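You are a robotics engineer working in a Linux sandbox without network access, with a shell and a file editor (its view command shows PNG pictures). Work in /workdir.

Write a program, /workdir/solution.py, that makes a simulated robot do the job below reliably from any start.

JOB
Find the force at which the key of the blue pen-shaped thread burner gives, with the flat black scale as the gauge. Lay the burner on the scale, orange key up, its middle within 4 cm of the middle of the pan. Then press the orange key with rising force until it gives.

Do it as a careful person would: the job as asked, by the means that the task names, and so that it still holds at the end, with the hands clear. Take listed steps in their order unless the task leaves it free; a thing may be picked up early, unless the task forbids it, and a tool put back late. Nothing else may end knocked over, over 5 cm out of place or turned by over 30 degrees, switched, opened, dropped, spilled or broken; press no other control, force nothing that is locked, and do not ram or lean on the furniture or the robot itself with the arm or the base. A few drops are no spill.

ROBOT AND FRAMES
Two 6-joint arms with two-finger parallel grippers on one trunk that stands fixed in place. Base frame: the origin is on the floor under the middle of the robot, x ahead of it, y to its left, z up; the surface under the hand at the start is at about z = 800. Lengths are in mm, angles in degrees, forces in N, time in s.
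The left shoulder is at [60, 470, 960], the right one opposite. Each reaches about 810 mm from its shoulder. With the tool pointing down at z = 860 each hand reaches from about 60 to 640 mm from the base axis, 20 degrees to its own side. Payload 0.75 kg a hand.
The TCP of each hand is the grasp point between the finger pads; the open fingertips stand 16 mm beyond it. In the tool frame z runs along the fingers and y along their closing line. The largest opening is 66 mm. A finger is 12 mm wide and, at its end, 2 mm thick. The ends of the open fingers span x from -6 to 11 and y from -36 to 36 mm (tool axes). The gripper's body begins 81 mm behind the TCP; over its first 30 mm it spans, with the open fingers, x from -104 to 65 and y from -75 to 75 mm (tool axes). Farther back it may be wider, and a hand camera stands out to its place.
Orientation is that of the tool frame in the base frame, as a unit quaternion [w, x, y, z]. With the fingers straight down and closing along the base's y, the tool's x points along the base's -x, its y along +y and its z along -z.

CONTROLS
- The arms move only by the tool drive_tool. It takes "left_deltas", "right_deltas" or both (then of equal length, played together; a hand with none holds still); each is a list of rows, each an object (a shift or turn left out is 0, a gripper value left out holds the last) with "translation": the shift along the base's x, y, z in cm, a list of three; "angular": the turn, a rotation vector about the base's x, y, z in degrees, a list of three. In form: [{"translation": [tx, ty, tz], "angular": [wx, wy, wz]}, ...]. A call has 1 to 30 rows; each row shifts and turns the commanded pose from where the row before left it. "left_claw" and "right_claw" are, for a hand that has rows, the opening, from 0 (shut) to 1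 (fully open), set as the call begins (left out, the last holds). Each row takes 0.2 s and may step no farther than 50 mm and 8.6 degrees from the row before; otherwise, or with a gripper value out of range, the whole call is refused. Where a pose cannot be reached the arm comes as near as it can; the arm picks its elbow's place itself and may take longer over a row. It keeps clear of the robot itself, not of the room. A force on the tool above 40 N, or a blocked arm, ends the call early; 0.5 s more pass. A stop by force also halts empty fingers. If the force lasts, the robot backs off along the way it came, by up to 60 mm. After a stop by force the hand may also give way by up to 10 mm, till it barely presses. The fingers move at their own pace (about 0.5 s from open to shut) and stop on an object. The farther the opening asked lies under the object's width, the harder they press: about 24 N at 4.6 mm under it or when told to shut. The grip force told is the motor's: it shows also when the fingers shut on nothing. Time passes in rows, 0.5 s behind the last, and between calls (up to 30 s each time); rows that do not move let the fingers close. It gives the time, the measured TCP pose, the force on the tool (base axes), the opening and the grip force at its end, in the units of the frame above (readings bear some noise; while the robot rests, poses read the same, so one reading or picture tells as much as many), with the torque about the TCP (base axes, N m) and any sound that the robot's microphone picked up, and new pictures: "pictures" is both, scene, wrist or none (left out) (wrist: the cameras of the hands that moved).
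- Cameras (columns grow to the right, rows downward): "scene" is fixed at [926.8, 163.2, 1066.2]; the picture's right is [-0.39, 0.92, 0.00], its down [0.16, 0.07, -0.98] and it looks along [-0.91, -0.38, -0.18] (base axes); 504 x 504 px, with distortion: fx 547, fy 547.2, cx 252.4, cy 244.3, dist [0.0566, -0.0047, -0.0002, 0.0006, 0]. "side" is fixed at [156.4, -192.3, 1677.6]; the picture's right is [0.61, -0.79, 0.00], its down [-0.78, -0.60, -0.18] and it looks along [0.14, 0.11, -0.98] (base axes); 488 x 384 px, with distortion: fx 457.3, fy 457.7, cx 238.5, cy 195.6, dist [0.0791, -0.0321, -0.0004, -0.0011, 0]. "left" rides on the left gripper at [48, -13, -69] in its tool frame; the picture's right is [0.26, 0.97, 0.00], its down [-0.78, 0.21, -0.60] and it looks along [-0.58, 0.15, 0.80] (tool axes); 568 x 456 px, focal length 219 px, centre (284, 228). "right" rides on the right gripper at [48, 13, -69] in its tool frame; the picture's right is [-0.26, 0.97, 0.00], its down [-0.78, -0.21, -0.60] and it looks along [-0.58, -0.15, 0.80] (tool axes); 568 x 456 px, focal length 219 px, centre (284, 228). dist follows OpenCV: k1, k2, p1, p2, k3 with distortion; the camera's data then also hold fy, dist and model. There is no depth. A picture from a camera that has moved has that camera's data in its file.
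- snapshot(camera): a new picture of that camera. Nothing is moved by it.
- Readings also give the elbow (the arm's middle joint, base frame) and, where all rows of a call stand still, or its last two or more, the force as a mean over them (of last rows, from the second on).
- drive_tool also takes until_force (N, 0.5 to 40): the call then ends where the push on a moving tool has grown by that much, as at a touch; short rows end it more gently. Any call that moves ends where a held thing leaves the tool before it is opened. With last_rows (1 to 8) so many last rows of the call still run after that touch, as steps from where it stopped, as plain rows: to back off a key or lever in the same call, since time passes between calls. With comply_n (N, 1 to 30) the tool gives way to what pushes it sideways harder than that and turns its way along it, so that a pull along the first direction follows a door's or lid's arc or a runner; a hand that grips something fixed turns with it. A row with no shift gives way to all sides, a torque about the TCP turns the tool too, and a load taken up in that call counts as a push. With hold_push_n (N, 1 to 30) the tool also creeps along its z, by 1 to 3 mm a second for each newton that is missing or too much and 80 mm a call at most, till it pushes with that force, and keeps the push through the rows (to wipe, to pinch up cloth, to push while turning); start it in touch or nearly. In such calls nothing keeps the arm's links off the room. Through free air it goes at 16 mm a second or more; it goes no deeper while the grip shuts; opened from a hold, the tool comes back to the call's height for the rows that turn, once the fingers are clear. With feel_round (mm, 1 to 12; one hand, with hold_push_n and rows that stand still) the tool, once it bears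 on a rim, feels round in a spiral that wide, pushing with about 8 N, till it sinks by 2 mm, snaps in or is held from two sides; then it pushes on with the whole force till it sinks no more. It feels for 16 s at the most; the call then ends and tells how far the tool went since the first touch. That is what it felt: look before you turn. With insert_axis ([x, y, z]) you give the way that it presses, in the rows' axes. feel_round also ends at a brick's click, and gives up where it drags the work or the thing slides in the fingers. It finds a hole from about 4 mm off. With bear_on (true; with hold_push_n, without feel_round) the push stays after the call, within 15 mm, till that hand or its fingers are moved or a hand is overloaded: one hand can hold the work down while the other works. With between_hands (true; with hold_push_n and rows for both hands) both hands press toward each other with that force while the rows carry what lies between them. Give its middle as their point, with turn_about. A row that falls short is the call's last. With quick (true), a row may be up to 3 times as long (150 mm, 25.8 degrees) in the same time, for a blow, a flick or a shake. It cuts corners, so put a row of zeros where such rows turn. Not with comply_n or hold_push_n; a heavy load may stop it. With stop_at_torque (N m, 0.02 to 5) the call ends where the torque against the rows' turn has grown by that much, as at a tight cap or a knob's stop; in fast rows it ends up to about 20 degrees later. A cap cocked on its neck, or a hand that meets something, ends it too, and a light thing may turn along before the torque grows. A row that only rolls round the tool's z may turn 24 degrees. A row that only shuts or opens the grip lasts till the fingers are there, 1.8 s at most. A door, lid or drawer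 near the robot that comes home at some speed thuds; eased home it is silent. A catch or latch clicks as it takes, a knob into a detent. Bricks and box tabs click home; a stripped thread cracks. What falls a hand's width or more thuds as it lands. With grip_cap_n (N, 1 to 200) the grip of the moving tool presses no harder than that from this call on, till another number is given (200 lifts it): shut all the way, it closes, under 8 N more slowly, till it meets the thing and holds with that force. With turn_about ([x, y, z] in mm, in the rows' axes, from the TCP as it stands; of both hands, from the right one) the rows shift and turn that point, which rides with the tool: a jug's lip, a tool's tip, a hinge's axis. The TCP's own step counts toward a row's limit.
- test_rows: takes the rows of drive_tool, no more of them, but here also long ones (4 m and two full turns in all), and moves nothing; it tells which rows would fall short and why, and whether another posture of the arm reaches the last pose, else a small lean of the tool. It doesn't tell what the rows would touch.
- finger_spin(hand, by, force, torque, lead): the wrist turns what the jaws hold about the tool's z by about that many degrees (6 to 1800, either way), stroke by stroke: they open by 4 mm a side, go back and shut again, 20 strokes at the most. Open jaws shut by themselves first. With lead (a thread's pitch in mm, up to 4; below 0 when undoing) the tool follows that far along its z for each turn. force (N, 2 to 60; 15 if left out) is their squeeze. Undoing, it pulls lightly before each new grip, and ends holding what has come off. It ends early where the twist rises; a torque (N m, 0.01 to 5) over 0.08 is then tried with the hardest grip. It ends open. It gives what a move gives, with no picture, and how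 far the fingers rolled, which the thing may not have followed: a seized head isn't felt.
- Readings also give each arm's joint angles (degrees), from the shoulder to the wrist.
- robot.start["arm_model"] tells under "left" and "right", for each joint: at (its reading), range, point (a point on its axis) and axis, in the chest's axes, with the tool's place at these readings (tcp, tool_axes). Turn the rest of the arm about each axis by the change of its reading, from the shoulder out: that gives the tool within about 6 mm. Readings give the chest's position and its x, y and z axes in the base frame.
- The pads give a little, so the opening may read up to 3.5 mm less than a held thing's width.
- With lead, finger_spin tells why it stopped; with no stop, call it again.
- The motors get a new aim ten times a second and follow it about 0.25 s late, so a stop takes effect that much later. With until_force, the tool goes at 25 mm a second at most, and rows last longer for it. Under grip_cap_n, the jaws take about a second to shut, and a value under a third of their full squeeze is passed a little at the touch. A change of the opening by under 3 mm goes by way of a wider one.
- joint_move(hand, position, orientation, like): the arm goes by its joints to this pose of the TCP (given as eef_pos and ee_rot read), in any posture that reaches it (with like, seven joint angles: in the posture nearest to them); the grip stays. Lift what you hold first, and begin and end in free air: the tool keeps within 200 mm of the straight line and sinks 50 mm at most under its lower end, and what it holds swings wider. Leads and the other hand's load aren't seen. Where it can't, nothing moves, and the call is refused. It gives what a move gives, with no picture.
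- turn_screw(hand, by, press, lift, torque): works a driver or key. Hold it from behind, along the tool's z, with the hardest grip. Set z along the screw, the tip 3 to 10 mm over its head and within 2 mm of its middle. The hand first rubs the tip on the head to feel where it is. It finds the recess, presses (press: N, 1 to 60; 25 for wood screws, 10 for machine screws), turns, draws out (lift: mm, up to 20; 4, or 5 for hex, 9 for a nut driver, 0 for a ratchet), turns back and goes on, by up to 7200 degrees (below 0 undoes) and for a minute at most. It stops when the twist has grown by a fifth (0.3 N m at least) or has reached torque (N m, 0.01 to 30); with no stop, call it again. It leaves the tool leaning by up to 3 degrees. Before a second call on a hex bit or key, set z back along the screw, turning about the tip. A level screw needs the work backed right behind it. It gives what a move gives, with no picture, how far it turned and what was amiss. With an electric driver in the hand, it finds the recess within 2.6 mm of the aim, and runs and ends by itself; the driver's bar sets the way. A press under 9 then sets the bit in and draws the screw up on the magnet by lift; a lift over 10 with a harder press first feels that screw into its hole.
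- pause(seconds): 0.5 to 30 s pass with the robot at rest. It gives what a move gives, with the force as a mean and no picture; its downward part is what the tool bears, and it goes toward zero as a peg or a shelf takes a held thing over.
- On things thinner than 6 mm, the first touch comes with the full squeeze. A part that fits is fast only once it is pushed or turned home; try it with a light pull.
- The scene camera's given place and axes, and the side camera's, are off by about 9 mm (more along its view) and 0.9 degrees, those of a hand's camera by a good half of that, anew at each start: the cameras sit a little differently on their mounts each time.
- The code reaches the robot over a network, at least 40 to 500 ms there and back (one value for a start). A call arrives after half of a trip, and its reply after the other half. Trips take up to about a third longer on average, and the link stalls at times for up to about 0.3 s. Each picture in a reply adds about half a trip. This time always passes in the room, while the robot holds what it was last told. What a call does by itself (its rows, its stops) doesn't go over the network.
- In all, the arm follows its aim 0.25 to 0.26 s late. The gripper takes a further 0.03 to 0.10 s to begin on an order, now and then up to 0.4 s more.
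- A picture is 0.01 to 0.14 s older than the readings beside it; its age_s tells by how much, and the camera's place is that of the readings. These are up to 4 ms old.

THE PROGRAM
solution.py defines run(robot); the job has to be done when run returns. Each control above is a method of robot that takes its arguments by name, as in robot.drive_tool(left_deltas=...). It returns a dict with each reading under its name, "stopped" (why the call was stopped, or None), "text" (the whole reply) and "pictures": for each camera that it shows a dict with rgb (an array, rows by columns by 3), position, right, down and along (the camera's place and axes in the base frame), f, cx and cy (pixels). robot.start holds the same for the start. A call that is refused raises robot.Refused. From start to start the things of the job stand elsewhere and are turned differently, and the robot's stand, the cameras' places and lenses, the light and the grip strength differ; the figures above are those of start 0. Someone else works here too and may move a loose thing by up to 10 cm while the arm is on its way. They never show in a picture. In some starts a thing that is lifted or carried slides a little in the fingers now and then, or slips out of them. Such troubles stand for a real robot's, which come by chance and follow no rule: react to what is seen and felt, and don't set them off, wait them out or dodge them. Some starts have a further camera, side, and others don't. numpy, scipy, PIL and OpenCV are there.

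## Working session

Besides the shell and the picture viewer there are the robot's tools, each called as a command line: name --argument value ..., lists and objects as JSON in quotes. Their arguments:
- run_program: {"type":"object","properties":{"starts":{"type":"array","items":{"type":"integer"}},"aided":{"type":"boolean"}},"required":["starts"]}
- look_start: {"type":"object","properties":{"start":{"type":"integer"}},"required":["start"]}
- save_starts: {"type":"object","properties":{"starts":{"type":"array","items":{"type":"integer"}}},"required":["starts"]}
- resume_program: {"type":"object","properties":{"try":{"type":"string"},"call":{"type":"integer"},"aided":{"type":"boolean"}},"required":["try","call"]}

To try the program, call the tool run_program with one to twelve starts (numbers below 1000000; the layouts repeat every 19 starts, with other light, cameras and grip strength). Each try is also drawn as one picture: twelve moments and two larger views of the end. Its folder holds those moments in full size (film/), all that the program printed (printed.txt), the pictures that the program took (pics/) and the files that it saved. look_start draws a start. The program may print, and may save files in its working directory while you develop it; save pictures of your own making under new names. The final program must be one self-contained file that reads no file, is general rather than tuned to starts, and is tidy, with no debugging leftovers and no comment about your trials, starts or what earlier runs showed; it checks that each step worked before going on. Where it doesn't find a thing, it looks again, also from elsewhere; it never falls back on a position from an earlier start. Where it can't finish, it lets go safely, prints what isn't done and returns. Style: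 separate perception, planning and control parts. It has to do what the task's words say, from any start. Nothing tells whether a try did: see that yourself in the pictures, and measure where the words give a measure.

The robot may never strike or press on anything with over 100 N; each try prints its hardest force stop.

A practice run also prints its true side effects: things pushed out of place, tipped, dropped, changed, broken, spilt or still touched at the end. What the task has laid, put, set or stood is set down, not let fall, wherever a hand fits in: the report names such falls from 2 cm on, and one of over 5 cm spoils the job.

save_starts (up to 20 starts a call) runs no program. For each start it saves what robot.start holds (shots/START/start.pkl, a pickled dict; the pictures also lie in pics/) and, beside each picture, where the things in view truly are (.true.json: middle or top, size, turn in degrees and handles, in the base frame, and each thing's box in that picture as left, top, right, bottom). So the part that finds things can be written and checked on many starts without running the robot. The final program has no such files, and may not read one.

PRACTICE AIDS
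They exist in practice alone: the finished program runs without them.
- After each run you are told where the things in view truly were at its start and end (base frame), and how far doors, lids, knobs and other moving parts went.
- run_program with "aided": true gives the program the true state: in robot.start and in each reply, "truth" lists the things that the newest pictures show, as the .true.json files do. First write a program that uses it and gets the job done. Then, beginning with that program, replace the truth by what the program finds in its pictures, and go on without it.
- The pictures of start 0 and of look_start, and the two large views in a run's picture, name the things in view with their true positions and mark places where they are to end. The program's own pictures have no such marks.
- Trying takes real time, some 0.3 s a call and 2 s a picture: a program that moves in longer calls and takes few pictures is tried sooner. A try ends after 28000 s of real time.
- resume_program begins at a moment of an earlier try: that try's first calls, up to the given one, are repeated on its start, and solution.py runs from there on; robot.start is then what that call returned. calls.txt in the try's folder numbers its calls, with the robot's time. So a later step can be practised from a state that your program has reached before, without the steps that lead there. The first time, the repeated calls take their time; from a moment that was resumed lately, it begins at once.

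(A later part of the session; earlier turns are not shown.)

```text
truly, parts that move: thread burner key slides from 0 (shut) to 2 (open) mm: -0 at the start, -0 to 1.9 on the way, -0 at the end; tea drawer slides from 0 (shut) to 320 (open) mm: 0 at the start, 0 to 0 on the way, 0 at the end; pendant bead turns from -80 (shut) to 80 (open) degrees: -0.6 at the start, -0.6 to -0.6 on the way, -0.6 at the end; tea scale tare button slides from 0 (shut) to 2 (open) mm: -0 at the start, -0 to -0 on the way, -0 at the end; craft drawer slides from 0 (shut) to 320 (open) mm: 0 at the start, 0 to 0 on the way, 0 at the end; fifth tassel lock tip turns from -80 (shut) to 80 (open) degrees: 0 at the start, 0 to 0 on the way, 0 at the end; fourth tassel lock tip turns from -80 (shut) to 80 (open) degrees: 0 at the start, 0 to 0 on the way, 0 at the end; third tassel lock tip turns from -80 (shut) to 80 (open) degrees: 0.1 at the start, 0.1 to 0.1 on the way, 0.1 at the end
Looking again, as the burner is not where it was.
Looking again, as the right arm was stopped (stopped in row 1 (right hand): the held thing left the tool; the commanded pose is now the measured one).
Looking again, as the right arm was stopped (stopped in row 6 (right hand): the held thing left the tool; the commanded pose is now the measured one).
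Looking again, as the right arm was stopped (stopped in row 4 (right hand): the held thing left the tool; the commanded pose is now the measured one).
Looking again, as the burner is not between the fingers.
The key gives at about 1.41 N: between 140 g and 148 g on the scale, on top of the burner's own 48 g.

start 60: the program ran to its end; ended at 107 s after 65 calls; force stops 0; side effects: none; picture: runs/012_start60/film.png
truly, at the start (base frame, mm): thread burner middle [259.0, -347.0, 809.0], turned 130.0 degrees; tea scale pan top [368.0, -40.0, 818.0], turned -90.0 degrees; thread burner key middle [250.0, -336.0, 821.0], slid to -0.0 (shut 0.0, open 2.0); tea scale tare button middle [264.0, -95.0, 819.0], slid to -0.0 (shut 0.0, open 2.0); tea scale middle [350.0, -40.0, 809.0], turned -90.0 degrees; first tassel lock tip middle [535.0, -61.0, 841.0], turned to 1.1 degrees (shut -80.0, open 80.0); second tassel lock tip middle [537.0, -69.0, 843.0], turned to 0.1 degrees (shut -80.0, open 80.0); third tassel lock tip middle [536.0, -76.0, 842.0], turned to 0.1 degrees (shut -80.0, open 80.0); fourth tassel lock tip middle [539.0, -83.0, 842.0], turned to 0.0 degrees (shut -80.0, open 80.0); fifth tassel lock tip middle [538.0, -91.0, 840.0], turned to 0.0 degrees (shut -80.0, open 80.0); pencil middle [430.0, -280.0, 804.0], turned -90.0 degrees; third tassel lock middle [568.0, -82.0, 858.0], turned to -0.1 degrees (shut -80.0, open 80.0); second tassel lock middle [569.0, -77.0, 858.0], turned to -0.1 degrees (shut -80.0, open 80.0); first tassel lock middle [569.0, -73.0, 857.0], turned to -0.1 degrees (shut -80.0, open 80.0); fourth tassel lock middle [568.0, -87.0, 858.0], turned to -0.1 degrees (shut -80.0, open 80.0); fifth tassel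 lock middle [568.0, -91.0, 857.0], turned to -0.1 degrees (shut -80.0, open 80.0)
truly, at the end (base frame, mm): thread burner middle [360.0, -38.0, 827.0], turned 89.0 degrees; tea scale pan top [368.0, -40.0, 818.0], turned -90.0 degrees; thread burner key middle [360.0, -24.0, 839.0], slid to -0.0 (shut 0.0, open 2.0); pencil middle [430.0, -280.0, 804.0], turned -90.0 degrees; filigree pendant middle [543.0, -426.0, 801.0], turned -52.0 degrees; craft drawer middle [418.0, -400.0, 694.0], slid to 0.0 (shut 0.0, open 320.0); tea cloth middle [563.0, 382.0, 803.0], its own corners [[485.0, 471.0, 804.0], [479.0, 304.0, 803.0], [637.0, 296.0, 803.0], [642.0, 464.0, 803.0]], 100% lying open; tea drawer middle [418.0, 400.0, 694.0], slid to 0.0 (shut 0.0, open 320.0); tea scale tare button middle [264.0, -95.0, 819.0], slid to -0.0 (shut 0.0, open 2.0); yellow paper sheet middle [585.0, -420.0, 800.0], its own corners [[480.0, -272.0, 801.0], [480.0, -568.0, 800.0], [690.0, -568.0, 800.0], [690.0, -272.0, 800.0]], 100% lying open; burgundy satin cord middle [592.0, -428.0, 802.0]; tea spoon middle [560.0, 530.0, 807.0], turned -4.0 degrees; tea scale middle [350.0, -40.0, 809.0], turned -90.0 degrees; fifth tassel lock tip middle [538.0, -91.0, 840.0], turned to 0.0 degrees (shut -80.0, open 80.0); fourth tassel lock tip middle [539.0, -83.0, 842.0], turned to 0.0 degrees (shut -80.0, open 80.0); third tassel lock tip middle [536.0, -76.0, 842.0], turned to 0.1 degrees (shut -80.0, open 80.0)
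truly, parts that move: thread burner key slides from 0 (shut) to 2 (open) mm: -0 at the start, -0 to 1.9 on the way, -0 at the end; tea scale tare button slides from 0 (shut) to 2 (open) mm: -0 at the start, -0 to -0 on the way, -0 at the end; first tassel lock tip turns from -80 (shut) to 80 (open) degrees: 1.1 at the start, 1.1 to 1.1 on the way, 1.1 at the end; second tassel lock tip turns from -80 (shut) to 80 (open) degrees: 0.1 at the start, 0.1 to 0.1 on the way, 0.1 at the end; third tassel lock tip turns from -80 (shut) to 80 (open) degrees: 0.1 at the start, 0.1 to 0.1 on the way, 0.1 at the end; fourth tassel lock tip turns from -80 (shut) to 80 (open) degrees: 0 at the start, 0 to 0 on the way, 0 at the end; fifth tassel lock tip turns from -80 (shut) to 80 (open) degrees: 0 at the start, 0 to 0 on the way, 0 at the end; third tassel lock turns from -80 (shut) to 80 (open) degrees: -0.1 at the start, -0.1 to -0.1 on the way, -0.1 at the end
The key gives at about 1.40 N: between 140 g and 145 g on the scale, on top of the burner's own 48 g.

start 61: the program ran to its end; ended at 145 s after 105 calls; force stops 0; side effects: none; picture: runs/012_start61/film.png
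truly, at the start (base frame, mm): thread burner middle [265.0, -62.0, 809.0], turned 175.0 degrees; tea scale pan top [368.0, 141.0, 818.0], turned -90.0 degrees; thread burner key middle [250.0, -61.0, 821.0], slid to -0.0 (shut 0.0, open 2.0); tea scale middle [350.0, 141.0, 809.0], turned -90.0 degrees; tea scale tare button middle [264.0, 86.0, 819.0], slid to -0.0 (shut 0.0, open 2.0); pencil middle [430.0, -99.0, 804.0], turned -90.0 degrees; tea cup middle [610.0, 95.0, 866.0], turned -90.0 degrees; first tassel lock tip middle [535.0, -61.0, 841.0], turned to 1.1 degrees (shut -80.0, open 80.0); second tassel lock tip middle [537.0, -69.0, 843.0], turned to 0.1 degrees (shut -80.0, open 80.0); third tassel lock tip middle [536.0, -76.0, 842.0], turned to 0.1 degrees (shut -80.0, open 80.0); fourth tassel lock tip middle [539.0, -83.0, 842.0], turned to 0.0 degrees (shut -80.0, open 80.0); fifth tassel lock tip middle [538.0, -91.0, 840.0], turned to 0.0 degrees (shut -80.0, open 80.0); first tassel lock middle [569.0, -73.0, 857.0], turned to -0.1 degrees (shut -80.0, open 80.0); second tassel lock middle [569.0, -77.0, 858.0], turned to -0.1 degrees (shut -80.0, open 80.0); third tassel lock middle [568.0, -82.0, 858.0], turned to -0.1 degrees (shut -80.0, open 80.0); fourth tassel lock middle [568.0, -87.0, 858.0], turned to -0.1 degrees (shut -80.0, open 80.0)
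truly, at the end (base frame, mm): thread burner middle [365.0, 141.0, 827.0], turned -89.0 degrees; tea scale pan top [368.0, 141.0, 818.0], turned -90.0 degrees; thread burner key middle [365.0, 126.0, 839.0], slid to -0.0 (shut 0.0, open 2.0); tea scale middle [350.0, 141.0, 809.0], turned -90.0 degrees; filigree pendant middle [543.0, -426.0, 801.0], turned -52.0 degrees; tea cloth middle [563.0, 382.0, 803.0], its own corners [[485.0, 471.0, 804.0], [479.0, 304.0, 803.0], [637.0, 296.0, 803.0], [642.0, 464.0, 803.0]], 100% lying open; craft drawer middle [418.0, -400.0, 694.0], slid to 0.0 (shut 0.0, open 320.0); tea scale tare button middle [264.0, 86.0, 819.0], slid to -0.0 (shut 0.0, open 2.0); yellow paper sheet middle [585.0, -420.0, 800.0], its own corners [[480.0, -272.0, 801.0], [480.0, -568.0, 800.0], [690.0, -568.0, 800.0], [690.0, -272.0, 800.0]], 100% lying open; burgundy satin cord middle [592.0, -428.0, 802.0]; tea spoon middle [560.0, 530.0, 807.0], turned -4.0 degrees; pencil middle [430.0, -99.0, 804.0], turned -90.0 degrees; fifth tassel lock tip middle [538.0, -91.0, 840.0], turned to 0.0 degrees (shut -80.0, open 80.0); fourth tassel lock tip middle [539.0, -83.0, 842.0], turned to 0.0 degrees (shut -80.0, open 80.0); third tassel lock tip middle [536.0, -76.0, 842.0], turned to 0.1 degrees (shut -80.0, open 80.0); fifth tassel lock middle [568.0, -91.0, 857.0], turned to -0.1 degrees (shut -80.0, open 80.0)
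truly, parts that move: thread burner key slides from 0 (shut) to 2 (open) mm: -0 at the start, -0 to 1.9 on the way, -0 at the end; tea scale tare button slides from 0 (shut) to 2 (open) mm: -0 at the start, -0 to -0 on the way, -0 at the end; first tassel lock tip turns from -80 (shut) to 80 (open) degrees: 1.1 at the start, 1.1 to 1.1 on the way, 1.1 at the end; second tassel lock tip turns from -80 (shut) to 80 (open) degrees: 0.1 at the start, 0.1 to 0.1 on the way, 0.1 at the end; third tassel lock tip turns from -80 (shut) to 80 (open) degrees: 0.1 at the start, 0.1 to 0.1 on the way, 0.1 at the end; fourth tassel lock tip turns from -80 (shut) to 80 (open) degrees: 0 at the start, 0 to 0 on the way, 0 at the end; fifth tassel lock tip turns from -80 (shut) to 80 (open) degrees: 0 at the start, 0 to 0 on the way, 0 at the end; first tassel lock turns from -80 (shut) to 80 (open) degrees: -0.1 at the start, -0.1 to -0.1 on the way, -0.1 at the end
Looking again, as the burner is not where it was.
The key gives at about 1.43 N: between 143 g and 149 g on the scale, on top of the burner's own 48 g.

start 62: the program ran to its end; ended at 118 s after 95 calls; force stops 0; side effects: none; picture: runs/012_start62/film.png
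truly, at the start (base frame, mm): thread burner middle [310.0, -100.0, 809.0], turned -142.0 degrees; tea scale pan top [325.0, 50.0, 818.0], turned -90.0 degrees; thread burner key middle [298.0, -109.0, 821.0], slid to -0.0 (shut 0.0, open 2.0); tea scale middle [307.0, 50.0, 809.0], turned -90.0 degrees; tea scale tare button middle [221.0, -5.0, 819.0], slid to -0.0 (shut 0.0, open 2.0); tea cup middle [610.0, 45.0, 866.0], turned -90.0 degrees; first tassel lock tip middle [535.0, -111.0, 841.0], turned to 1.1 degrees (shut -80.0, open 80.0); second tassel lock tip middle [537.0, -119.0, 843.0], turned to 0.1 degrees (shut -80.0, open 80.0); third tassel lock tip middle [536.0, -126.0, 842.0], turned to 0.1 degrees (shut -80.0, open 80.0); pencil middle [387.0, -190.0, 804.0], turned -90.0 degrees; fourth tassel lock tip middle [539.0, -133.0, 842.0], turned to 0.0 degrees (shut -80.0, open 80.0); fifth tassel lock tip middle [538.0, -141.0, 840.0], turned to 0.0 degrees (shut -80.0, open 80.0); first tassel lock middle [569.0, -123.0, 857.0], turned to -0.1 degrees (shut -80.0, open 80.0); second tassel lock middle [569.0, -127.0, 858.0], turned to -0.1 degrees (shut -80.0, open 80.0); third tassel lock middle [568.0, -132.0, 858.0], turned to -0.1 degrees (shut -80.0, open 80.0); fourth tassel lock middle [568.0, -137.0, 858.0], turned to -0.1 degrees (shut -80.0, open 80.0)
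truly, at the end (base frame, mm): thread burner middle [315.0, 52.0, 827.0], turned 87.0 degrees; tea scale pan top [325.0, 50.0, 818.0], turned -90.0 degrees; thread burner key middle [316.0, 67.0, 839.0], slid to -0.0 (shut 0.0, open 2.0); pencil middle [387.0, -190.0, 804.0], turned -90.0 degrees; filigree pendant middle [543.0, -476.0, 801.0], turned -52.0 degrees; craft drawer middle [418.0, -450.0, 694.0], slid to 0.0 (shut 0.0, open 320.0); tea cloth middle [563.0, 332.0, 803.0], its own corners [[485.0, 421.0, 804.0], [479.0, 254.0, 803.0], [637.0, 246.0, 803.0], [642.0, 414.0, 803.0]], 100% lying open; tea drawer middle [418.0, 350.0, 694.0], slid to 0.0 (shut 0.0, open 320.0); yellow paper sheet middle [585.0, -470.0, 800.0], its own corners [[480.0, -322.0, 801.0], [480.0, -618.0, 800.0], [690.0, -618.0, 800.0], [690.0, -322.0, 800.0]], 100% lying open; tea spoon middle [560.0, 480.0, 807.0], turned -4.0 degrees; burgundy satin cord middle [592.0, -478.0, 802.0]; fifth tassel lock tip middle [538.0, -141.0, 840.0], turned to 0.0 degrees (shut -80.0, open 80.0); fourth tassel lock tip middle [539.0, -133.0, 842.0], turned to 0.0 degrees (shut -80.0, open 80.0); third tassel lock tip middle [536.0, -126.0, 842.0], turned to 0.1 degrees (shut -80.0, open 80.0); tea scale middle [307.0, 50.0, 809.0], turned -90.0 degrees; fifth tassel lock middle [568.0, -141.0, 857.0], turned to -0.1 degrees (shut -80.0, open 80.0)
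truly, parts that move: thread burner key slides from 0 (shut) to 2 (open) mm: -0 at the start, -0 to 1.8 on the way, -0 at the end; tea scale tare button slides from 0 (shut) to 2 (open) mm: -0 at the start, -0 to -0 on the way, -0 at the end; first tassel lock tip turns from -80 (shut) to 80 (open) degrees: 1.1 at the start, 1.1 to 1.1 on the way, 1.1 at the end; second tassel lock tip turns from -80 (shut) to 80 (open) degrees: 0.1 at the start, 0.1 to 0.1 on the way, 0.1 at the end; third tassel lock tip turns from -80 (shut) to 80 (open) degrees: 0.1 at the start, 0.1 to 0.1 on the way, 0.1 at the end; fourth tassel lock tip turns from -80 (shut) to 80 (open) degrees: 0 at the start, 0 to 0 on the way, 0 at the end; fifth tassel lock tip turns from -80 (shut) to 80 (open) degrees: 0 at the start, 0 to 0 on the way, 0 at the end; first tassel lock turns from -80 (shut) to 80 (open) degrees: -0.1 at the start, -0.1 to -0.1 on the way, -0.1 at the end
The key gives at about 1.41 N: between 139 g and 149 g on the scale, on top of the burner's own 48 g.

start 63: the program ran to its end; ended at 101 s after 76 calls; force stops 0; side effects: none; picture: runs/012_start63/film.png
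truly, at the start (base frame, mm): thread burner middle [279.0, -251.0, 809.0], turned -49.0 degrees; tea scale pan top [368.0, -11.0, 818.0], turned -90.0 degrees; thread burner key middle [289.0, -262.0, 821.0], slid to -0.0 (shut 0.0, open 2.0); tea cloth middle [563.0, 382.0, 803.0], its own corners [[485.0, 471.0, 804.0], [479.0, 304.0, 803.0], [637.0, 296.0, 803.0], [642.0, 464.0, 803.0]], 100% lying open; pencil middle [430.0, -251.0, 804.0], turned -90.0 degrees; tea spoon middle [560.0, 530.0, 807.0], turned -4.0 degrees; pendant bead middle [533.0, -414.0, 805.0], turned to -0.6 degrees (shut -80.0, open 80.0); filigree pendant middle [543.0, -426.0, 801.0], turned -52.0 degrees; yellow paper sheet middle [585.0, -420.0, 800.0], its own corners [[480.0, -272.0, 801.0], [480.0, -568.0, 800.0], [690.0, -568.0, 800.0], [690.0, -272.0, 800.0]], 100% lying open; burgundy satin cord middle [592.0, -428.0, 802.0]; tea pitcher middle [713.0, 343.0, 837.0], turned 145.0 degrees; tea scale tare button middle [264.0, -66.0, 819.0], slid to -0.0 (shut 0.0, open 2.0); fifth tassel lock tip middle [538.0, -91.0, 840.0], turned to 0.0 degrees (shut -80.0, open 80.0); fourth tassel lock tip middle [539.0, -83.0, 842.0], turned to 0.0 degrees (shut -80.0, open 80.0); fifth tassel lock middle [568.0, -91.0, 857.0], turned to -0.1 degrees (shut -80.0, open 80.0); third tassel lock tip middle [536.0, -76.0, 842.0], turned to 0.1 degrees (shut -80.0, open 80.0)
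truly, at the end (base frame, mm): thread burner middle [356.0, -5.0, 827.0], turned 89.0 degrees; tea scale pan top [368.0, -11.0, 818.0], turned -90.0 degrees; thread burner key middle [356.0, 9.0, 839.0], slid to -0.0 (shut 0.0, open 2.0); pencil middle [430.0, -251.0, 804.0], turned -90.0 degrees; pendant bead middle [533.0, -414.0, 805.0], turned to -0.6 degrees (shut -80.0, open 80.0); filigree pendant middle [543.0, -426.0, 801.0], turned -52.0 degrees; tea cloth middle [563.0, 382.0, 803.0], its own corners [[485.0, 471.0, 804.0], [479.0, 304.0, 803.0], [637.0, 296.0, 803.0], [642.0, 464.0, 803.0]], 100% lying open; yellow paper sheet middle [585.0, -420.0, 800.0], its own corners [[480.0, -272.0, 801.0], [480.0, -568.0, 800.0], [690.0, -568.0, 800.0], [690.0, -272.0, 800.0]], 100% lying open; burgundy satin cord middle [592.0, -428.0, 802.0]; tea spoon middle [560.0, 530.0, 807.0], turned -4.0 degrees; tea scale tare button middle [264.0, -66.0, 819.0], slid to -0.0 (shut 0.0, open 2.0); fifth tassel lock tip middle [538.0, -91.0, 840.0], turned to 0.0 degrees (shut -80.0, open 80.0); fourth tassel lock tip middle [539.0, -83.0, 842.0], turned to 0.0 degrees (shut -80.0, open 80.0); third tassel lock tip middle [536.0, -76.0, 842.0], turned to 0.1 degrees (shut -80.0, open 80.0); fifth tassel lock middle [568.0, -91.0, 857.0], turned to -0.1 degrees (shut -80.0, open 80.0); tea scale middle [350.0, -11.0, 809.0], turned -90.0 degrees
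truly, parts that move: thread burner key slides from 0 (shut) to 2 (open) mm: -0 at the start, -0 to 1.9 on the way, -0 at the end; pendant bead turns from -80 (shut) to 80 (open) degrees: -0.6 at the start, -0.6 to -0.6 on the way, -0.6 at the end; tea scale tare button slides from 0 (shut) to 2 (open) mm: -0 at the start, -0 to -0 on the way, -0 at the end; fifth tassel lock tip turns from -80 (shut) to 80 (open) degrees: 0 at the start, 0 to 0 on the way, 0 at the end; fourth tassel lock tip turns from -80 (shut) to 80 (open) degrees: 0 at the start, 0 to 0 on the way, 0 at the end; fifth tassel lock turns from -80 (shut) to 80 (open) degrees: -0.1 at the start, -0.1 to -0.1 on the way, -0.1 at the end; third tassel lock tip turns from -80 (shut) to 80 (open) degrees: 0.1 at the start, 0.1 to 0.1 on the way, 0.1 at the end; fourth tassel lock turns from -80 (shut) to 80 (open) degrees: -0.1 at the start, -0.1 to -0.1 on the way, -0.1 at the end
The key gives at about 1.41 N: between 140 g and 147 g on the scale, on top of the burner's own 48 g.

start 64: the program ran to its end; ended at 120 s after 88 calls; force stops 0; side effects: none; picture: runs/012_start64/film.png
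truly, at the start (base frame, mm): thread burner middle [376.0, -50.0, 809.0], turned 74.0 degrees; tea scale pan top [418.0, 186.0, 818.0], turned -90.0 degrees; thread burner key middle [380.0, -36.0, 821.0], slid to -0.0 (shut 0.0, open 2.0); tea scale middle [400.0, 186.0, 809.0], turned -90.0 degrees; tea scale tare button middle [314.0, 131.0, 819.0], slid to -0.0 (shut 0.0, open 2.0); pencil middle [480.0, -54.0, 804.0], turned -90.0 degrees; third tassel lock tip middle [586.0, -76.0, 842.0], turned to 0.1 degrees (shut -80.0, open 80.0); first tassel lock tip middle [585.0, -61.0, 841.0], turned to 1.1 degrees (shut -80.0, open 80.0); second tassel lock tip middle [587.0, -69.0, 843.0], turned to 0.1 degrees (shut -80.0, open 80.0); fourth tassel lock tip middle [589.0, -84.0, 842.0], turned to 0.0 degrees (shut -80.0, open 80.0); fifth tassel lock tip middle [588.0, -91.0, 840.0], turned to 0.0 degrees (shut -80.0, open 80.0); third tassel lock middle [618.0, -82.0, 858.0], turned to -0.1 degrees (shut -80.0, open 80.0); fourth tassel lock middle [618.0, -87.0, 858.0], turned to -0.1 degrees (shut -80.0, open 80.0); fifth tassel lock middle [618.0, -91.0, 857.0], turned to -0.1 degrees (shut -80.0, open 80.0); second tassel lock middle [619.0, -78.0, 858.0], turned to -0.1 degrees (shut -80.0, open 80.0); first tassel lock middle [619.0, -73.0, 857.0], turned to -0.1 degrees (shut -80.0, open 80.0)
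truly, at the end (base frame, mm): thread burner middle [412.0, 187.0, 827.0], turned -89.0 degrees; tea scale pan top [418.0, 186.0, 818.0], turned -90.0 degrees; thread burner key middle [412.0, 172.0, 839.0], slid to -0.0 (shut 0.0, open 2.0); tea scale middle [400.0, 186.0, 809.0], turned -90.0 degrees; tea scale tare button middle [314.0, 131.0, 819.0], slid to -0.0 (shut 0.0, open 2.0); tea drawer middle [468.0, 400.0, 694.0], slid to 0.0 (shut 0.0, open 320.0); craft drawer middle [467.0, -400.0, 694.0], slid to 0.0 (shut 0.0, open 320.0); tea cloth middle [613.0, 382.0, 803.0], its own corners [[535.0, 471.0, 804.0], [529.0, 304.0, 803.0], [687.0, 296.0, 803.0], [692.0, 463.0, 803.0]], 100% lying open; yellow paper sheet middle [635.0, -420.0, 800.0], its own corners [[530.0, -272.0, 801.0], [530.0, -569.0, 800.0], [740.0, -569.0, 800.0], [740.0, -272.0, 800.0]], 100% lying open; burgundy satin cord middle [642.0, -428.0, 802.0]; tea spoon middle [610.0, 530.0, 807.0], turned -4.0 degrees; pencil middle [480.0, -54.0, 804.0], turned -90.0 degrees
truly, parts that move: thread burner key slides from 0 (shut) to 2 (open) mm: -0 at the start, -0 to 1.9 on the way, -0 at the end; tea scale tare button slides from 0 (shut) to 2 (open) mm: -0 at the start, -0 to -0 on the way, -0 at the end; third tassel lock tip turns from -80 (shut) to 80 (open) degrees: 0.1 at the start, 0.1 to 0.1 on the way, 0.1 at the end; first tassel lock tip turns from -80 (shut) to 80 (open) degrees: 1.1 at the start, 1.1 to 1.1 on the way, 1.1 at the end; second tassel lock tip turns from -80 (shut) to 80 (open) degrees: 0.1 at the start, 0.1 to 0.1 on the way, 0.1 at the end; fourth tassel lock tip turns from -80 (shut) to 80 (open) degrees: 0 at the start, 0 to 0 on the way, 0 at the end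; fifth tassel lock tip turns from -80 (shut) to 80 (open) degrees: 0 at the start, 0 to 0 on the way, 0 at the end; third tassel lock turns from -80 (shut) to 80 (open) degrees: -0.1 at the start, -0.1 to -0.1 on the way, -0.1 at the end
The key gives at about 1.42 N: between 141 g and 148 g on the scale, on top of the burner's own 48 g.

start 65: the program ran to its end; ended at 110 s after 75 calls; force stops 0; side effects: none; picture: runs/012_start65/film.png
truly, at the start (base frame, mm): thread burner middle [366.0, -125.0, 809.0], turned -55.0 degrees; tea scale pan top [368.0, 41.0, 818.0], turned -90.0 degrees; thread burner key middle [374.0, -137.0, 821.0], slid to -0.0 (shut 0.0, open 2.0); tea scale middle [350.0, 41.0, 809.0], turned -90.0 degrees; tea scale tare button middle [264.0, -14.0, 819.0], slid to -0.0 (shut 0.0, open 2.0); pencil middle [430.0, -199.0, 804.0], turned -90.0 degrees; fifth tassel lock tip middle [538.0, -91.0, 840.0], turned to 0.0 degrees (shut -80.0, open 80.0); fourth tassel lock tip middle [539.0, -84.0, 842.0], turned to 0.0 degrees (shut -80.0, open 80.0); first tassel lock tip middle [535.0, -61.0, 841.0], turned to 1.1 degrees (shut -80.0, open 80.0); third tassel lock tip middle [536.0, -76.0, 842.0], turned to 0.1 degrees (shut -80.0, open 80.0); tea cup middle [610.0, 95.0, 866.0], turned -90.0 degrees; second tassel lock tip middle [537.0, -69.0, 843.0], turned to 0.1 degrees (shut -80.0, open 80.0); fifth tassel lock middle [568.0, -91.0, 857.0], turned to -0.1 degrees (shut -80.0, open 80.0); fourth tassel lock middle [568.0, -87.0, 858.0], turned to -0.1 degrees (shut -80.0, open 80.0); third tassel lock middle [568.0, -82.0, 858.0], turned to -0.1 degrees (shut -80.0, open 80.0); second tassel lock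 middle [569.0, -78.0, 858.0], turned to -0.1 degrees (shut -80.0, open 80.0)
truly, at the end (base frame, mm): thread burner middle [355.0, 33.0, 827.0], turned 85.0 degrees; tea scale pan top [368.0, 41.0, 818.0], turned -90.0 degrees; thread burner key middle [357.0, 47.0, 839.0], slid to -0.0 (shut 0.0, open 2.0); pencil middle [430.0, -199.0, 804.0], turned -90.0 degrees; filigree pendant middle [542.0, -426.0, 801.0], turned -52.0 degrees; tea cloth middle [563.0, 382.0, 803.0], its own corners [[485.0, 471.0, 804.0], [479.0, 304.0, 803.0], [637.0, 296.0, 803.0], [642.0, 463.0, 803.0]], 100% lying open; yellow paper sheet middle [585.0, -420.0, 800.0], its own corners [[480.0, -272.0, 801.0], [480.0, -569.0, 800.0], [690.0, -569.0, 800.0], [690.0, -272.0, 800.0]], 100% lying open; burgundy satin cord middle [592.0, -428.0, 802.0]; tea spoon middle [560.0, 530.0, 807.0], turned -4.0 degrees; tea scale middle [350.0, 41.0, 809.0], turned -90.0 degrees; tea scale tare button middle [264.0, -14.0, 819.0], slid to -0.0 (shut 0.0, open 2.0); fifth tassel lock tip middle [538.0, -91.0, 840.0], turned to 0.0 degrees (shut -80.0, open 80.0); fourth tassel lock tip middle [539.0, -84.0, 842.0], turned to 0.0 degrees (shut -80.0, open 80.0); third tassel lock tip middle [536.0, -76.0, 842.0], turned to 0.1 degrees (shut -80.0, open 80.0); fifth tassel lock middle [568.0, -91.0, 857.0], turned to -0.1 degrees (shut -80.0, open 80.0); second tassel lock tip middle [537.0, -69.0, 843.0], turned to 0.1 degrees (shut -80.0, open 80.0)
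truly, parts that move: thread burner key slides from 0 (shut) to 2 (open) mm: -0 at the start, -0 to 1.9 on the way, -0 at the end; tea scale tare button slides from 0 (shut) to 2 (open) mm: -0 at the start, -0 to -0 on the way, -0 at the end; fifth tassel lock tip turns from -80 (shut) to 80 (open) degrees: 0 at the start, 0 to 0 on the way, 0 at the end; fourth tassel lock tip turns from -80 (shut) to 80 (open) degrees: 0 at the start, 0 to 0 on the way, 0 at the end; first tassel lock tip turns from -80 (shut) to 80 (open) degrees: 1.1 at the start, 1.1 to 1.1 on the way, 1.1 at the end; third tassel lock tip turns from -80 (shut) to 80 (open) degrees: 0.1 at the start, 0.1 to 0.1 on the way, 0.1 at the end; second tassel lock tip turns from -80 (shut) to 80 (open) degrees: 0.1 at the start, 0.1 to 0.1 on the way, 0.1 at the end; fifth tassel lock turns from -80 (shut) to 80 (open) degrees: -0.1 at the start, -0.1 to -0.1 on the way, -0.1 at the end
The key gives at about 1.43 N: between 144 g and 147 g on the scale, on top of the burner's own 48 g.

start 66: the program ran to its end; ended at 92 s after 65 calls; force stops 0; side effects: none; picture: runs/012_start66/film.png
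truly, at the start (base frame, mm): thread burner middle [318.0, -291.0, 809.0], turned 169.0 degrees; tea scale pan top [418.0, -126.0, 818.0], turned -90.0 degrees; thread burner key middle [303.0, -288.0, 821.0], slid to -0.0 (shut 0.0, open 2.0); tea scale tare button middle [314.0, -181.0, 819.0], slid to -0.0 (shut 0.0, open 2.0); tea scale middle [400.0, -126.0, 809.0], turned -90.0 degrees; pencil middle [480.0, -366.0, 804.0], turned -90.0 degrees; filigree pendant middle [593.0, -476.0, 801.0], turned -52.0 degrees; yellow paper sheet middle [635.0, -470.0, 800.0], its own corners [[530.0, -322.0, 801.0], [530.0, -618.0, 800.0], [740.0, -618.0, 800.0], [740.0, -322.0, 800.0]], 100% lying open; burgundy satin cord middle [642.0, -478.0, 802.0]; first tassel lock tip middle [585.0, -111.0, 841.0], turned to 1.1 degrees (shut -80.0, open 80.0); second tassel lock tip middle [587.0, -119.0, 843.0], turned to 0.1 degrees (shut -80.0, open 80.0); third tassel lock tip middle [586.0, -126.0, 842.0], turned to 0.1 degrees (shut -80.0, open 80.0); fourth tassel lock tip middle [589.0, -133.0, 842.0], turned to 0.0 degrees (shut -80.0, open 80.0); fifth tassel lock tip middle [588.0, -141.0, 840.0], turned to 0.0 degrees (shut -80.0, open 80.0); first tassel lock middle [619.0, -123.0, 857.0], turned to -0.1 degrees (shut -80.0, open 80.0); second tassel lock middle [619.0, -127.0, 858.0], turned to -0.1 degrees (shut -80.0, open 80.0)
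truly, at the end (base frame, mm): thread burner middle [413.0, -124.0, 827.0], turned 89.0 degrees; tea scale pan top [418.0, -126.0, 818.0], turned -90.0 degrees; thread burner key middle [413.0, -109.0, 839.0], slid to -0.0 (shut 0.0, open 2.0); pencil middle [480.0, -366.0, 804.0], turned -90.0 degrees; tea scale tare button middle [314.0, -181.0, 819.0], slid to -0.0 (shut 0.0, open 2.0); tea scale middle [400.0, -126.0, 809.0], turned -90.0 degrees; filigree pendant middle [593.0, -476.0, 801.0], turned -52.0 degrees; tea cloth middle [613.0, 332.0, 803.0], its own corners [[535.0, 421.0, 804.0], [529.0, 254.0, 803.0], [687.0, 246.0, 803.0], [692.0, 414.0, 803.0]], 100% lying open; tea spoon middle [610.0, 480.0, 807.0], turned -4.0 degrees; yellow paper sheet middle [635.0, -470.0, 800.0], its own corners [[530.0, -322.0, 801.0], [530.0, -618.0, 800.0], [740.0, -618.0, 800.0], [740.0, -322.0, 800.0]], 100% lying open; fifth tassel lock tip middle [588.0, -141.0, 840.0], turned to 0.0 degrees (shut -80.0, open 80.0); burgundy satin cord middle [642.0, -478.0, 802.0]; fourth tassel lock tip middle [589.0, -133.0, 842.0], turned to 0.0 degrees (shut -80.0, open 80.0); third tassel lock tip middle [586.0, -126.0, 842.0], turned to 0.1 degrees (shut -80.0, open 80.0); second tassel lock tip middle [587.0, -119.0, 843.0], turned to 0.1 degrees (shut -80.0, open 80.0); fifth tassel lock middle [618.0, -141.0, 857.0], turned to -0.1 degrees (shut -80.0, open 80.0)
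truly, parts that move: thread burner key slides from 0 (shut) to 2 (open) mm: -0 at the start, -0 to 1.8 on the way, -0 at the end; tea scale tare button slides from 0 (shut) to 2 (open) mm: -0 at the start, -0 to -0 on the way, -0 at the end; first tassel lock tip turns from -80 (shut) to 80 (open) degrees: 1.1 at the start, 1.1 to 1.1 on the way, 1.1 at the end; second tassel lock tip turns from -80 (shut) to 80 (open) degrees: 0.1 at the start, 0.1 to 0.1 on the way, 0.1 at the end; third tassel lock tip turns from -80 (shut) to 80 (open) degrees: 0.1 at the start, 0.1 to 0.1 on the way, 0.1 at the end; fourth tassel lock tip turns from -80 (shut) to 80 (open) degrees: 0 at the start, 0 to 0 on the way, 0 at the end; fifth tassel lock tip turns from -80 (shut) to 80 (open) degrees: 0 at the start, 0 to 0 on the way, 0 at the end; first tassel lock turns from -80 (shut) to 80 (open) degrees: -0.1 at the start, -0.1 to -0.1 on the way, -0.1 at the end
The key gives at about 1.38 N: between 137 g and 145 g on the scale, on top of the burner's own 48 g.

start 67: the program ran to its end; ended at 127 s after 79 calls; force stops 0; side effects: none; picture: runs/012_start67/film.png
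truly, at the start (base frame, mm): thread burner middle [266.0, -263.0, 809.0], turned -106.0 degrees; tea scale pan top [368.0, -5.0, 818.0], turned -90.0 degrees; thread burner key middle [262.0, -277.0, 821.0], slid to -0.0 (shut 0.0, open 2.0); tea scale tare button middle [264.0, -60.0, 819.0], slid to -0.0 (shut 0.0, open 2.0); tea scale middle [350.0, -5.0, 809.0], turned -90.0 degrees; first tassel lock tip middle [535.0, -111.0, 841.0], turned to 1.1 degrees (shut -80.0, open 80.0); second tassel lock tip middle [537.0, -119.0, 843.0], turned to 0.1 degrees (shut -80.0, open 80.0); third tassel lock tip middle [536.0, -126.0, 842.0], turned to 0.1 degrees (shut -80.0, open 80.0); fourth tassel lock tip middle [539.0, -133.0, 842.0], turned to 0.0 degrees (shut -80.0, open 80.0); fifth tassel lock tip middle [538.0, -141.0, 840.0], turned to 0.0 degrees (shut -80.0, open 80.0); pencil middle [430.0, -245.0, 804.0], turned -90.0 degrees; first tassel lock middle [569.0, -123.0, 857.0], turned to -0.1 degrees (shut -80.0, open 80.0); second tassel lock middle [569.0, -127.0, 858.0], turned to -0.1 degrees (shut -80.0, open 80.0); third tassel lock middle [568.0, -132.0, 858.0], turned to -0.1 degrees (shut -80.0, open 80.0); fourth tassel lock middle [568.0, -137.0, 858.0], turned to -0.1 degrees (shut -80.0, open 80.0); fifth tassel lock middle [568.0, -141.0, 857.0], turned to -0.1 degrees (shut -80.0, open 80.0)
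truly, at the end (base frame, mm): thread burner middle [361.0, -5.0, 827.0], turned 89.0 degrees; tea scale pan top [368.0, -5.0, 818.0], turned -90.0 degrees; thread burner key middle [361.0, 9.0, 839.0], slid to -0.0 (shut 0.0, open 2.0); pencil middle [430.0, -245.0, 804.0], turned -90.0 degrees; filigree pendant middle [543.0, -476.0, 801.0], turned -52.0 degrees; yellow paper sheet middle [585.0, -470.0, 800.0], its own corners [[480.0, -322.0, 801.0], [480.0, -618.0, 800.0], [690.0, -618.0, 800.0], [690.0, -322.0, 800.0]], 100% lying open; tea scale tare button middle [264.0, -60.0, 819.0], slid to -0.0 (shut 0.0, open 2.0); burgundy satin cord middle [592.0, -478.0, 802.0]; fifth tassel lock tip middle [538.0, -141.0, 840.0], turned to 0.0 degrees (shut -80.0, open 80.0); fourth tassel lock tip middle [539.0, -133.0, 842.0], turned to 0.0 degrees (shut -80.0, open 80.0); third tassel lock tip middle [536.0, -126.0, 842.0], turned to 0.1 degrees (shut -80.0, open 80.0); second tassel lock tip middle [537.0, -119.0, 843.0], turned to 0.1 degrees (shut -80.0, open 80.0); first tassel lock tip middle [535.0, -111.0, 841.0], turned to 1.1 degrees (shut -80.0, open 80.0); first tassel lock middle [569.0, -123.0, 857.0], turned to -0.1 degrees (shut -80.0, open 80.0); tassel middle [595.0, -139.0, 858.0], turned to 0.0 degrees (shut -70.0, open 70.0); tea scale middle [350.0, -5.0, 809.0], turned -90.0 degrees
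truly, parts that move: thread burner key slides from 0 (shut) to 2 (open) mm: -0 at the start, -0 to 1.9 on the way, -0 at the end; tea scale tare button slides from 0 (shut) to 2 (open) mm: -0 at the start, -0 to -0 on the way, -0 at the end; first tassel lock tip turns from -80 (shut) to 80 (open) degrees: 1.1 at the start, 1.1 to 1.1 on the way, 1.1 at the end; second tassel lock tip turns from -80 (shut) to 80 (open) degrees: 0.1 at the start, 0.1 to 0.1 on the way, 0.1 at the end; third tassel lock tip turns from -80 (shut) to 80 (open) degrees: 0.1 at the start, 0.1 to 0.1 on the way, 0.1 at the end; fourth tassel lock tip turns from -80 (shut) to 80 (open) degrees: 0 at the start, 0 to 0 on the way, 0 at the end; fifth tassel lock tip turns from -80 (shut) to 80 (open) degrees: 0 at the start, 0 to 0 on the way, 0 at the end; first tassel lock turns from -80 (shut) to 80 (open) degrees: -0.1 at the start, -0.1 to -0.1 on the way, -0.1 at the end
The key gives at about 1.44 N: between 144 g and 149 g on the scale, on top of the burner's own 48 g.

start 68: the program ran to its end; ended at 130 s after 92 calls; force stops 0; side effects: none; picture: runs/012_start68/film.png
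truly, at the start (base frame, mm): thread burner middle [326.0, -191.0, 809.0], turned 155.0 degrees; tea scale pan top [418.0, 23.0, 818.0], turned -90.0 degrees; thread burner key middle [312.0, -185.0, 821.0], slid to -0.0 (shut 0.0, open 2.0); tea scale tare button middle [314.0, -32.0, 819.0], slid to -0.0 (shut 0.0, open 2.0); tea scale middle [400.0, 23.0, 809.0], turned -90.0 degrees; pencil middle [480.0, -217.0, 804.0], turned -90.0 degrees; filigree pendant middle [592.0, -426.0, 801.0], turned -52.0 degrees; first tassel lock tip middle [585.0, -61.0, 841.0], turned to 1.1 degrees (shut -80.0, open 80.0); second tassel lock tip middle [587.0, -69.0, 843.0], turned to 0.1 degrees (shut -80.0, open 80.0); third tassel lock tip middle [586.0, -76.0, 842.0], turned to 0.1 degrees (shut -80.0, open 80.0); fourth tassel lock tip middle [589.0, -84.0, 842.0], turned to 0.0 degrees (shut -80.0, open 80.0); fifth tassel lock tip middle [588.0, -91.0, 840.0], turned to 0.0 degrees (shut -80.0, open 80.0); yellow paper sheet middle [635.0, -420.0, 800.0], its own corners [[530.0, -272.0, 801.0], [530.0, -569.0, 800.0], [740.0, -569.0, 800.0], [740.0, -272.0, 800.0]], 100% lying open; first tassel lock middle [619.0, -73.0, 857.0], turned to -0.1 degrees (shut -80.0, open 80.0); second tassel lock middle [619.0, -78.0, 858.0], turned to -0.1 degrees (shut -80.0, open 80.0); third tassel lock middle [618.0, -82.0, 858.0], turned to -0.1 degrees (shut -80.0, open 80.0)
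truly, at the end (base frame, mm): thread burner middle [413.0, 27.0, 827.0], turned -87.0 degrees; tea scale pan top [418.0, 23.0, 818.0], turned -90.0 degrees; thread burner key middle [414.0, 12.0, 839.0], slid to -0.0 (shut 0.0, open 2.0); pencil middle [480.0, -217.0, 804.0], turned -90.0 degrees; craft drawer middle [467.0, -400.0, 694.0], slid to 0.0 (shut 0.0, open 320.0); filigree pendant middle [592.0, -426.0, 801.0], turned -52.0 degrees; tea drawer middle [468.0, 400.0, 694.0], slid to 0.0 (shut 0.0, open 320.0); tea cloth middle [613.0, 382.0, 803.0], its own corners [[535.0, 471.0, 804.0], [529.0, 304.0, 803.0], [687.0, 296.0, 803.0], [692.0, 463.0, 803.0]], 100% lying open; yellow paper sheet middle [635.0, -420.0, 800.0], its own corners [[530.0, -272.0, 801.0], [530.0, -569.0, 800.0], [740.0, -569.0, 800.0], [740.0, -272.0, 800.0]], 100% lying open; tea scale tare button middle [314.0, -32.0, 819.0], slid to -0.0 (shut 0.0, open 2.0); burgundy satin cord middle [642.0, -428.0, 802.0]; tea spoon middle [610.0, 530.0, 807.0], turned -4.0 degrees; tea scale middle [400.0, 23.0, 809.0], turned -90.0 degrees
truly, parts that move: thread burner key slides from 0 (shut) to 2 (open) mm: -0 at the start, -0 to 2 on the way, -0 at the end; tea scale tare button slides from 0 (shut) to 2 (open) mm: -0 at the start, -0 to -0 on the way, -0 at the end; first tassel lock tip turns from -80 (shut) to 80 (open) degrees: 1.1 at the start, 1.1 to 1.1 on the way, 1.1 at the end; second tassel lock tip turns from -80 (shut) to 80 (open) degrees: 0.1 at the start, 0.1 to 0.1 on the way, 0.1 at the end; third tassel lock tip turns from -80 (shut) to 80 (open) degrees: 0.1 at the start, 0.1 to 0.1 on the way, 0.1 at the end; fourth tassel lock tip turns from -80 (shut) to 80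 (open) degrees: 0 at the start, 0 to 0 on the way, 0 at the end; fifth tassel lock tip turns from -80 (shut) to 80 (open) degrees: 0 at the start, 0 to 0 on the way, 0 at the end; first tassel lock turns from -80 (shut) to 80 (open) degrees: -0.1 at the start, -0.1 to -0.1 on the way, -0.1 at the end
The key gives at about 1.43 N: between 141 g and 151 g on the scale, on top of the burner's own 48 g.
```

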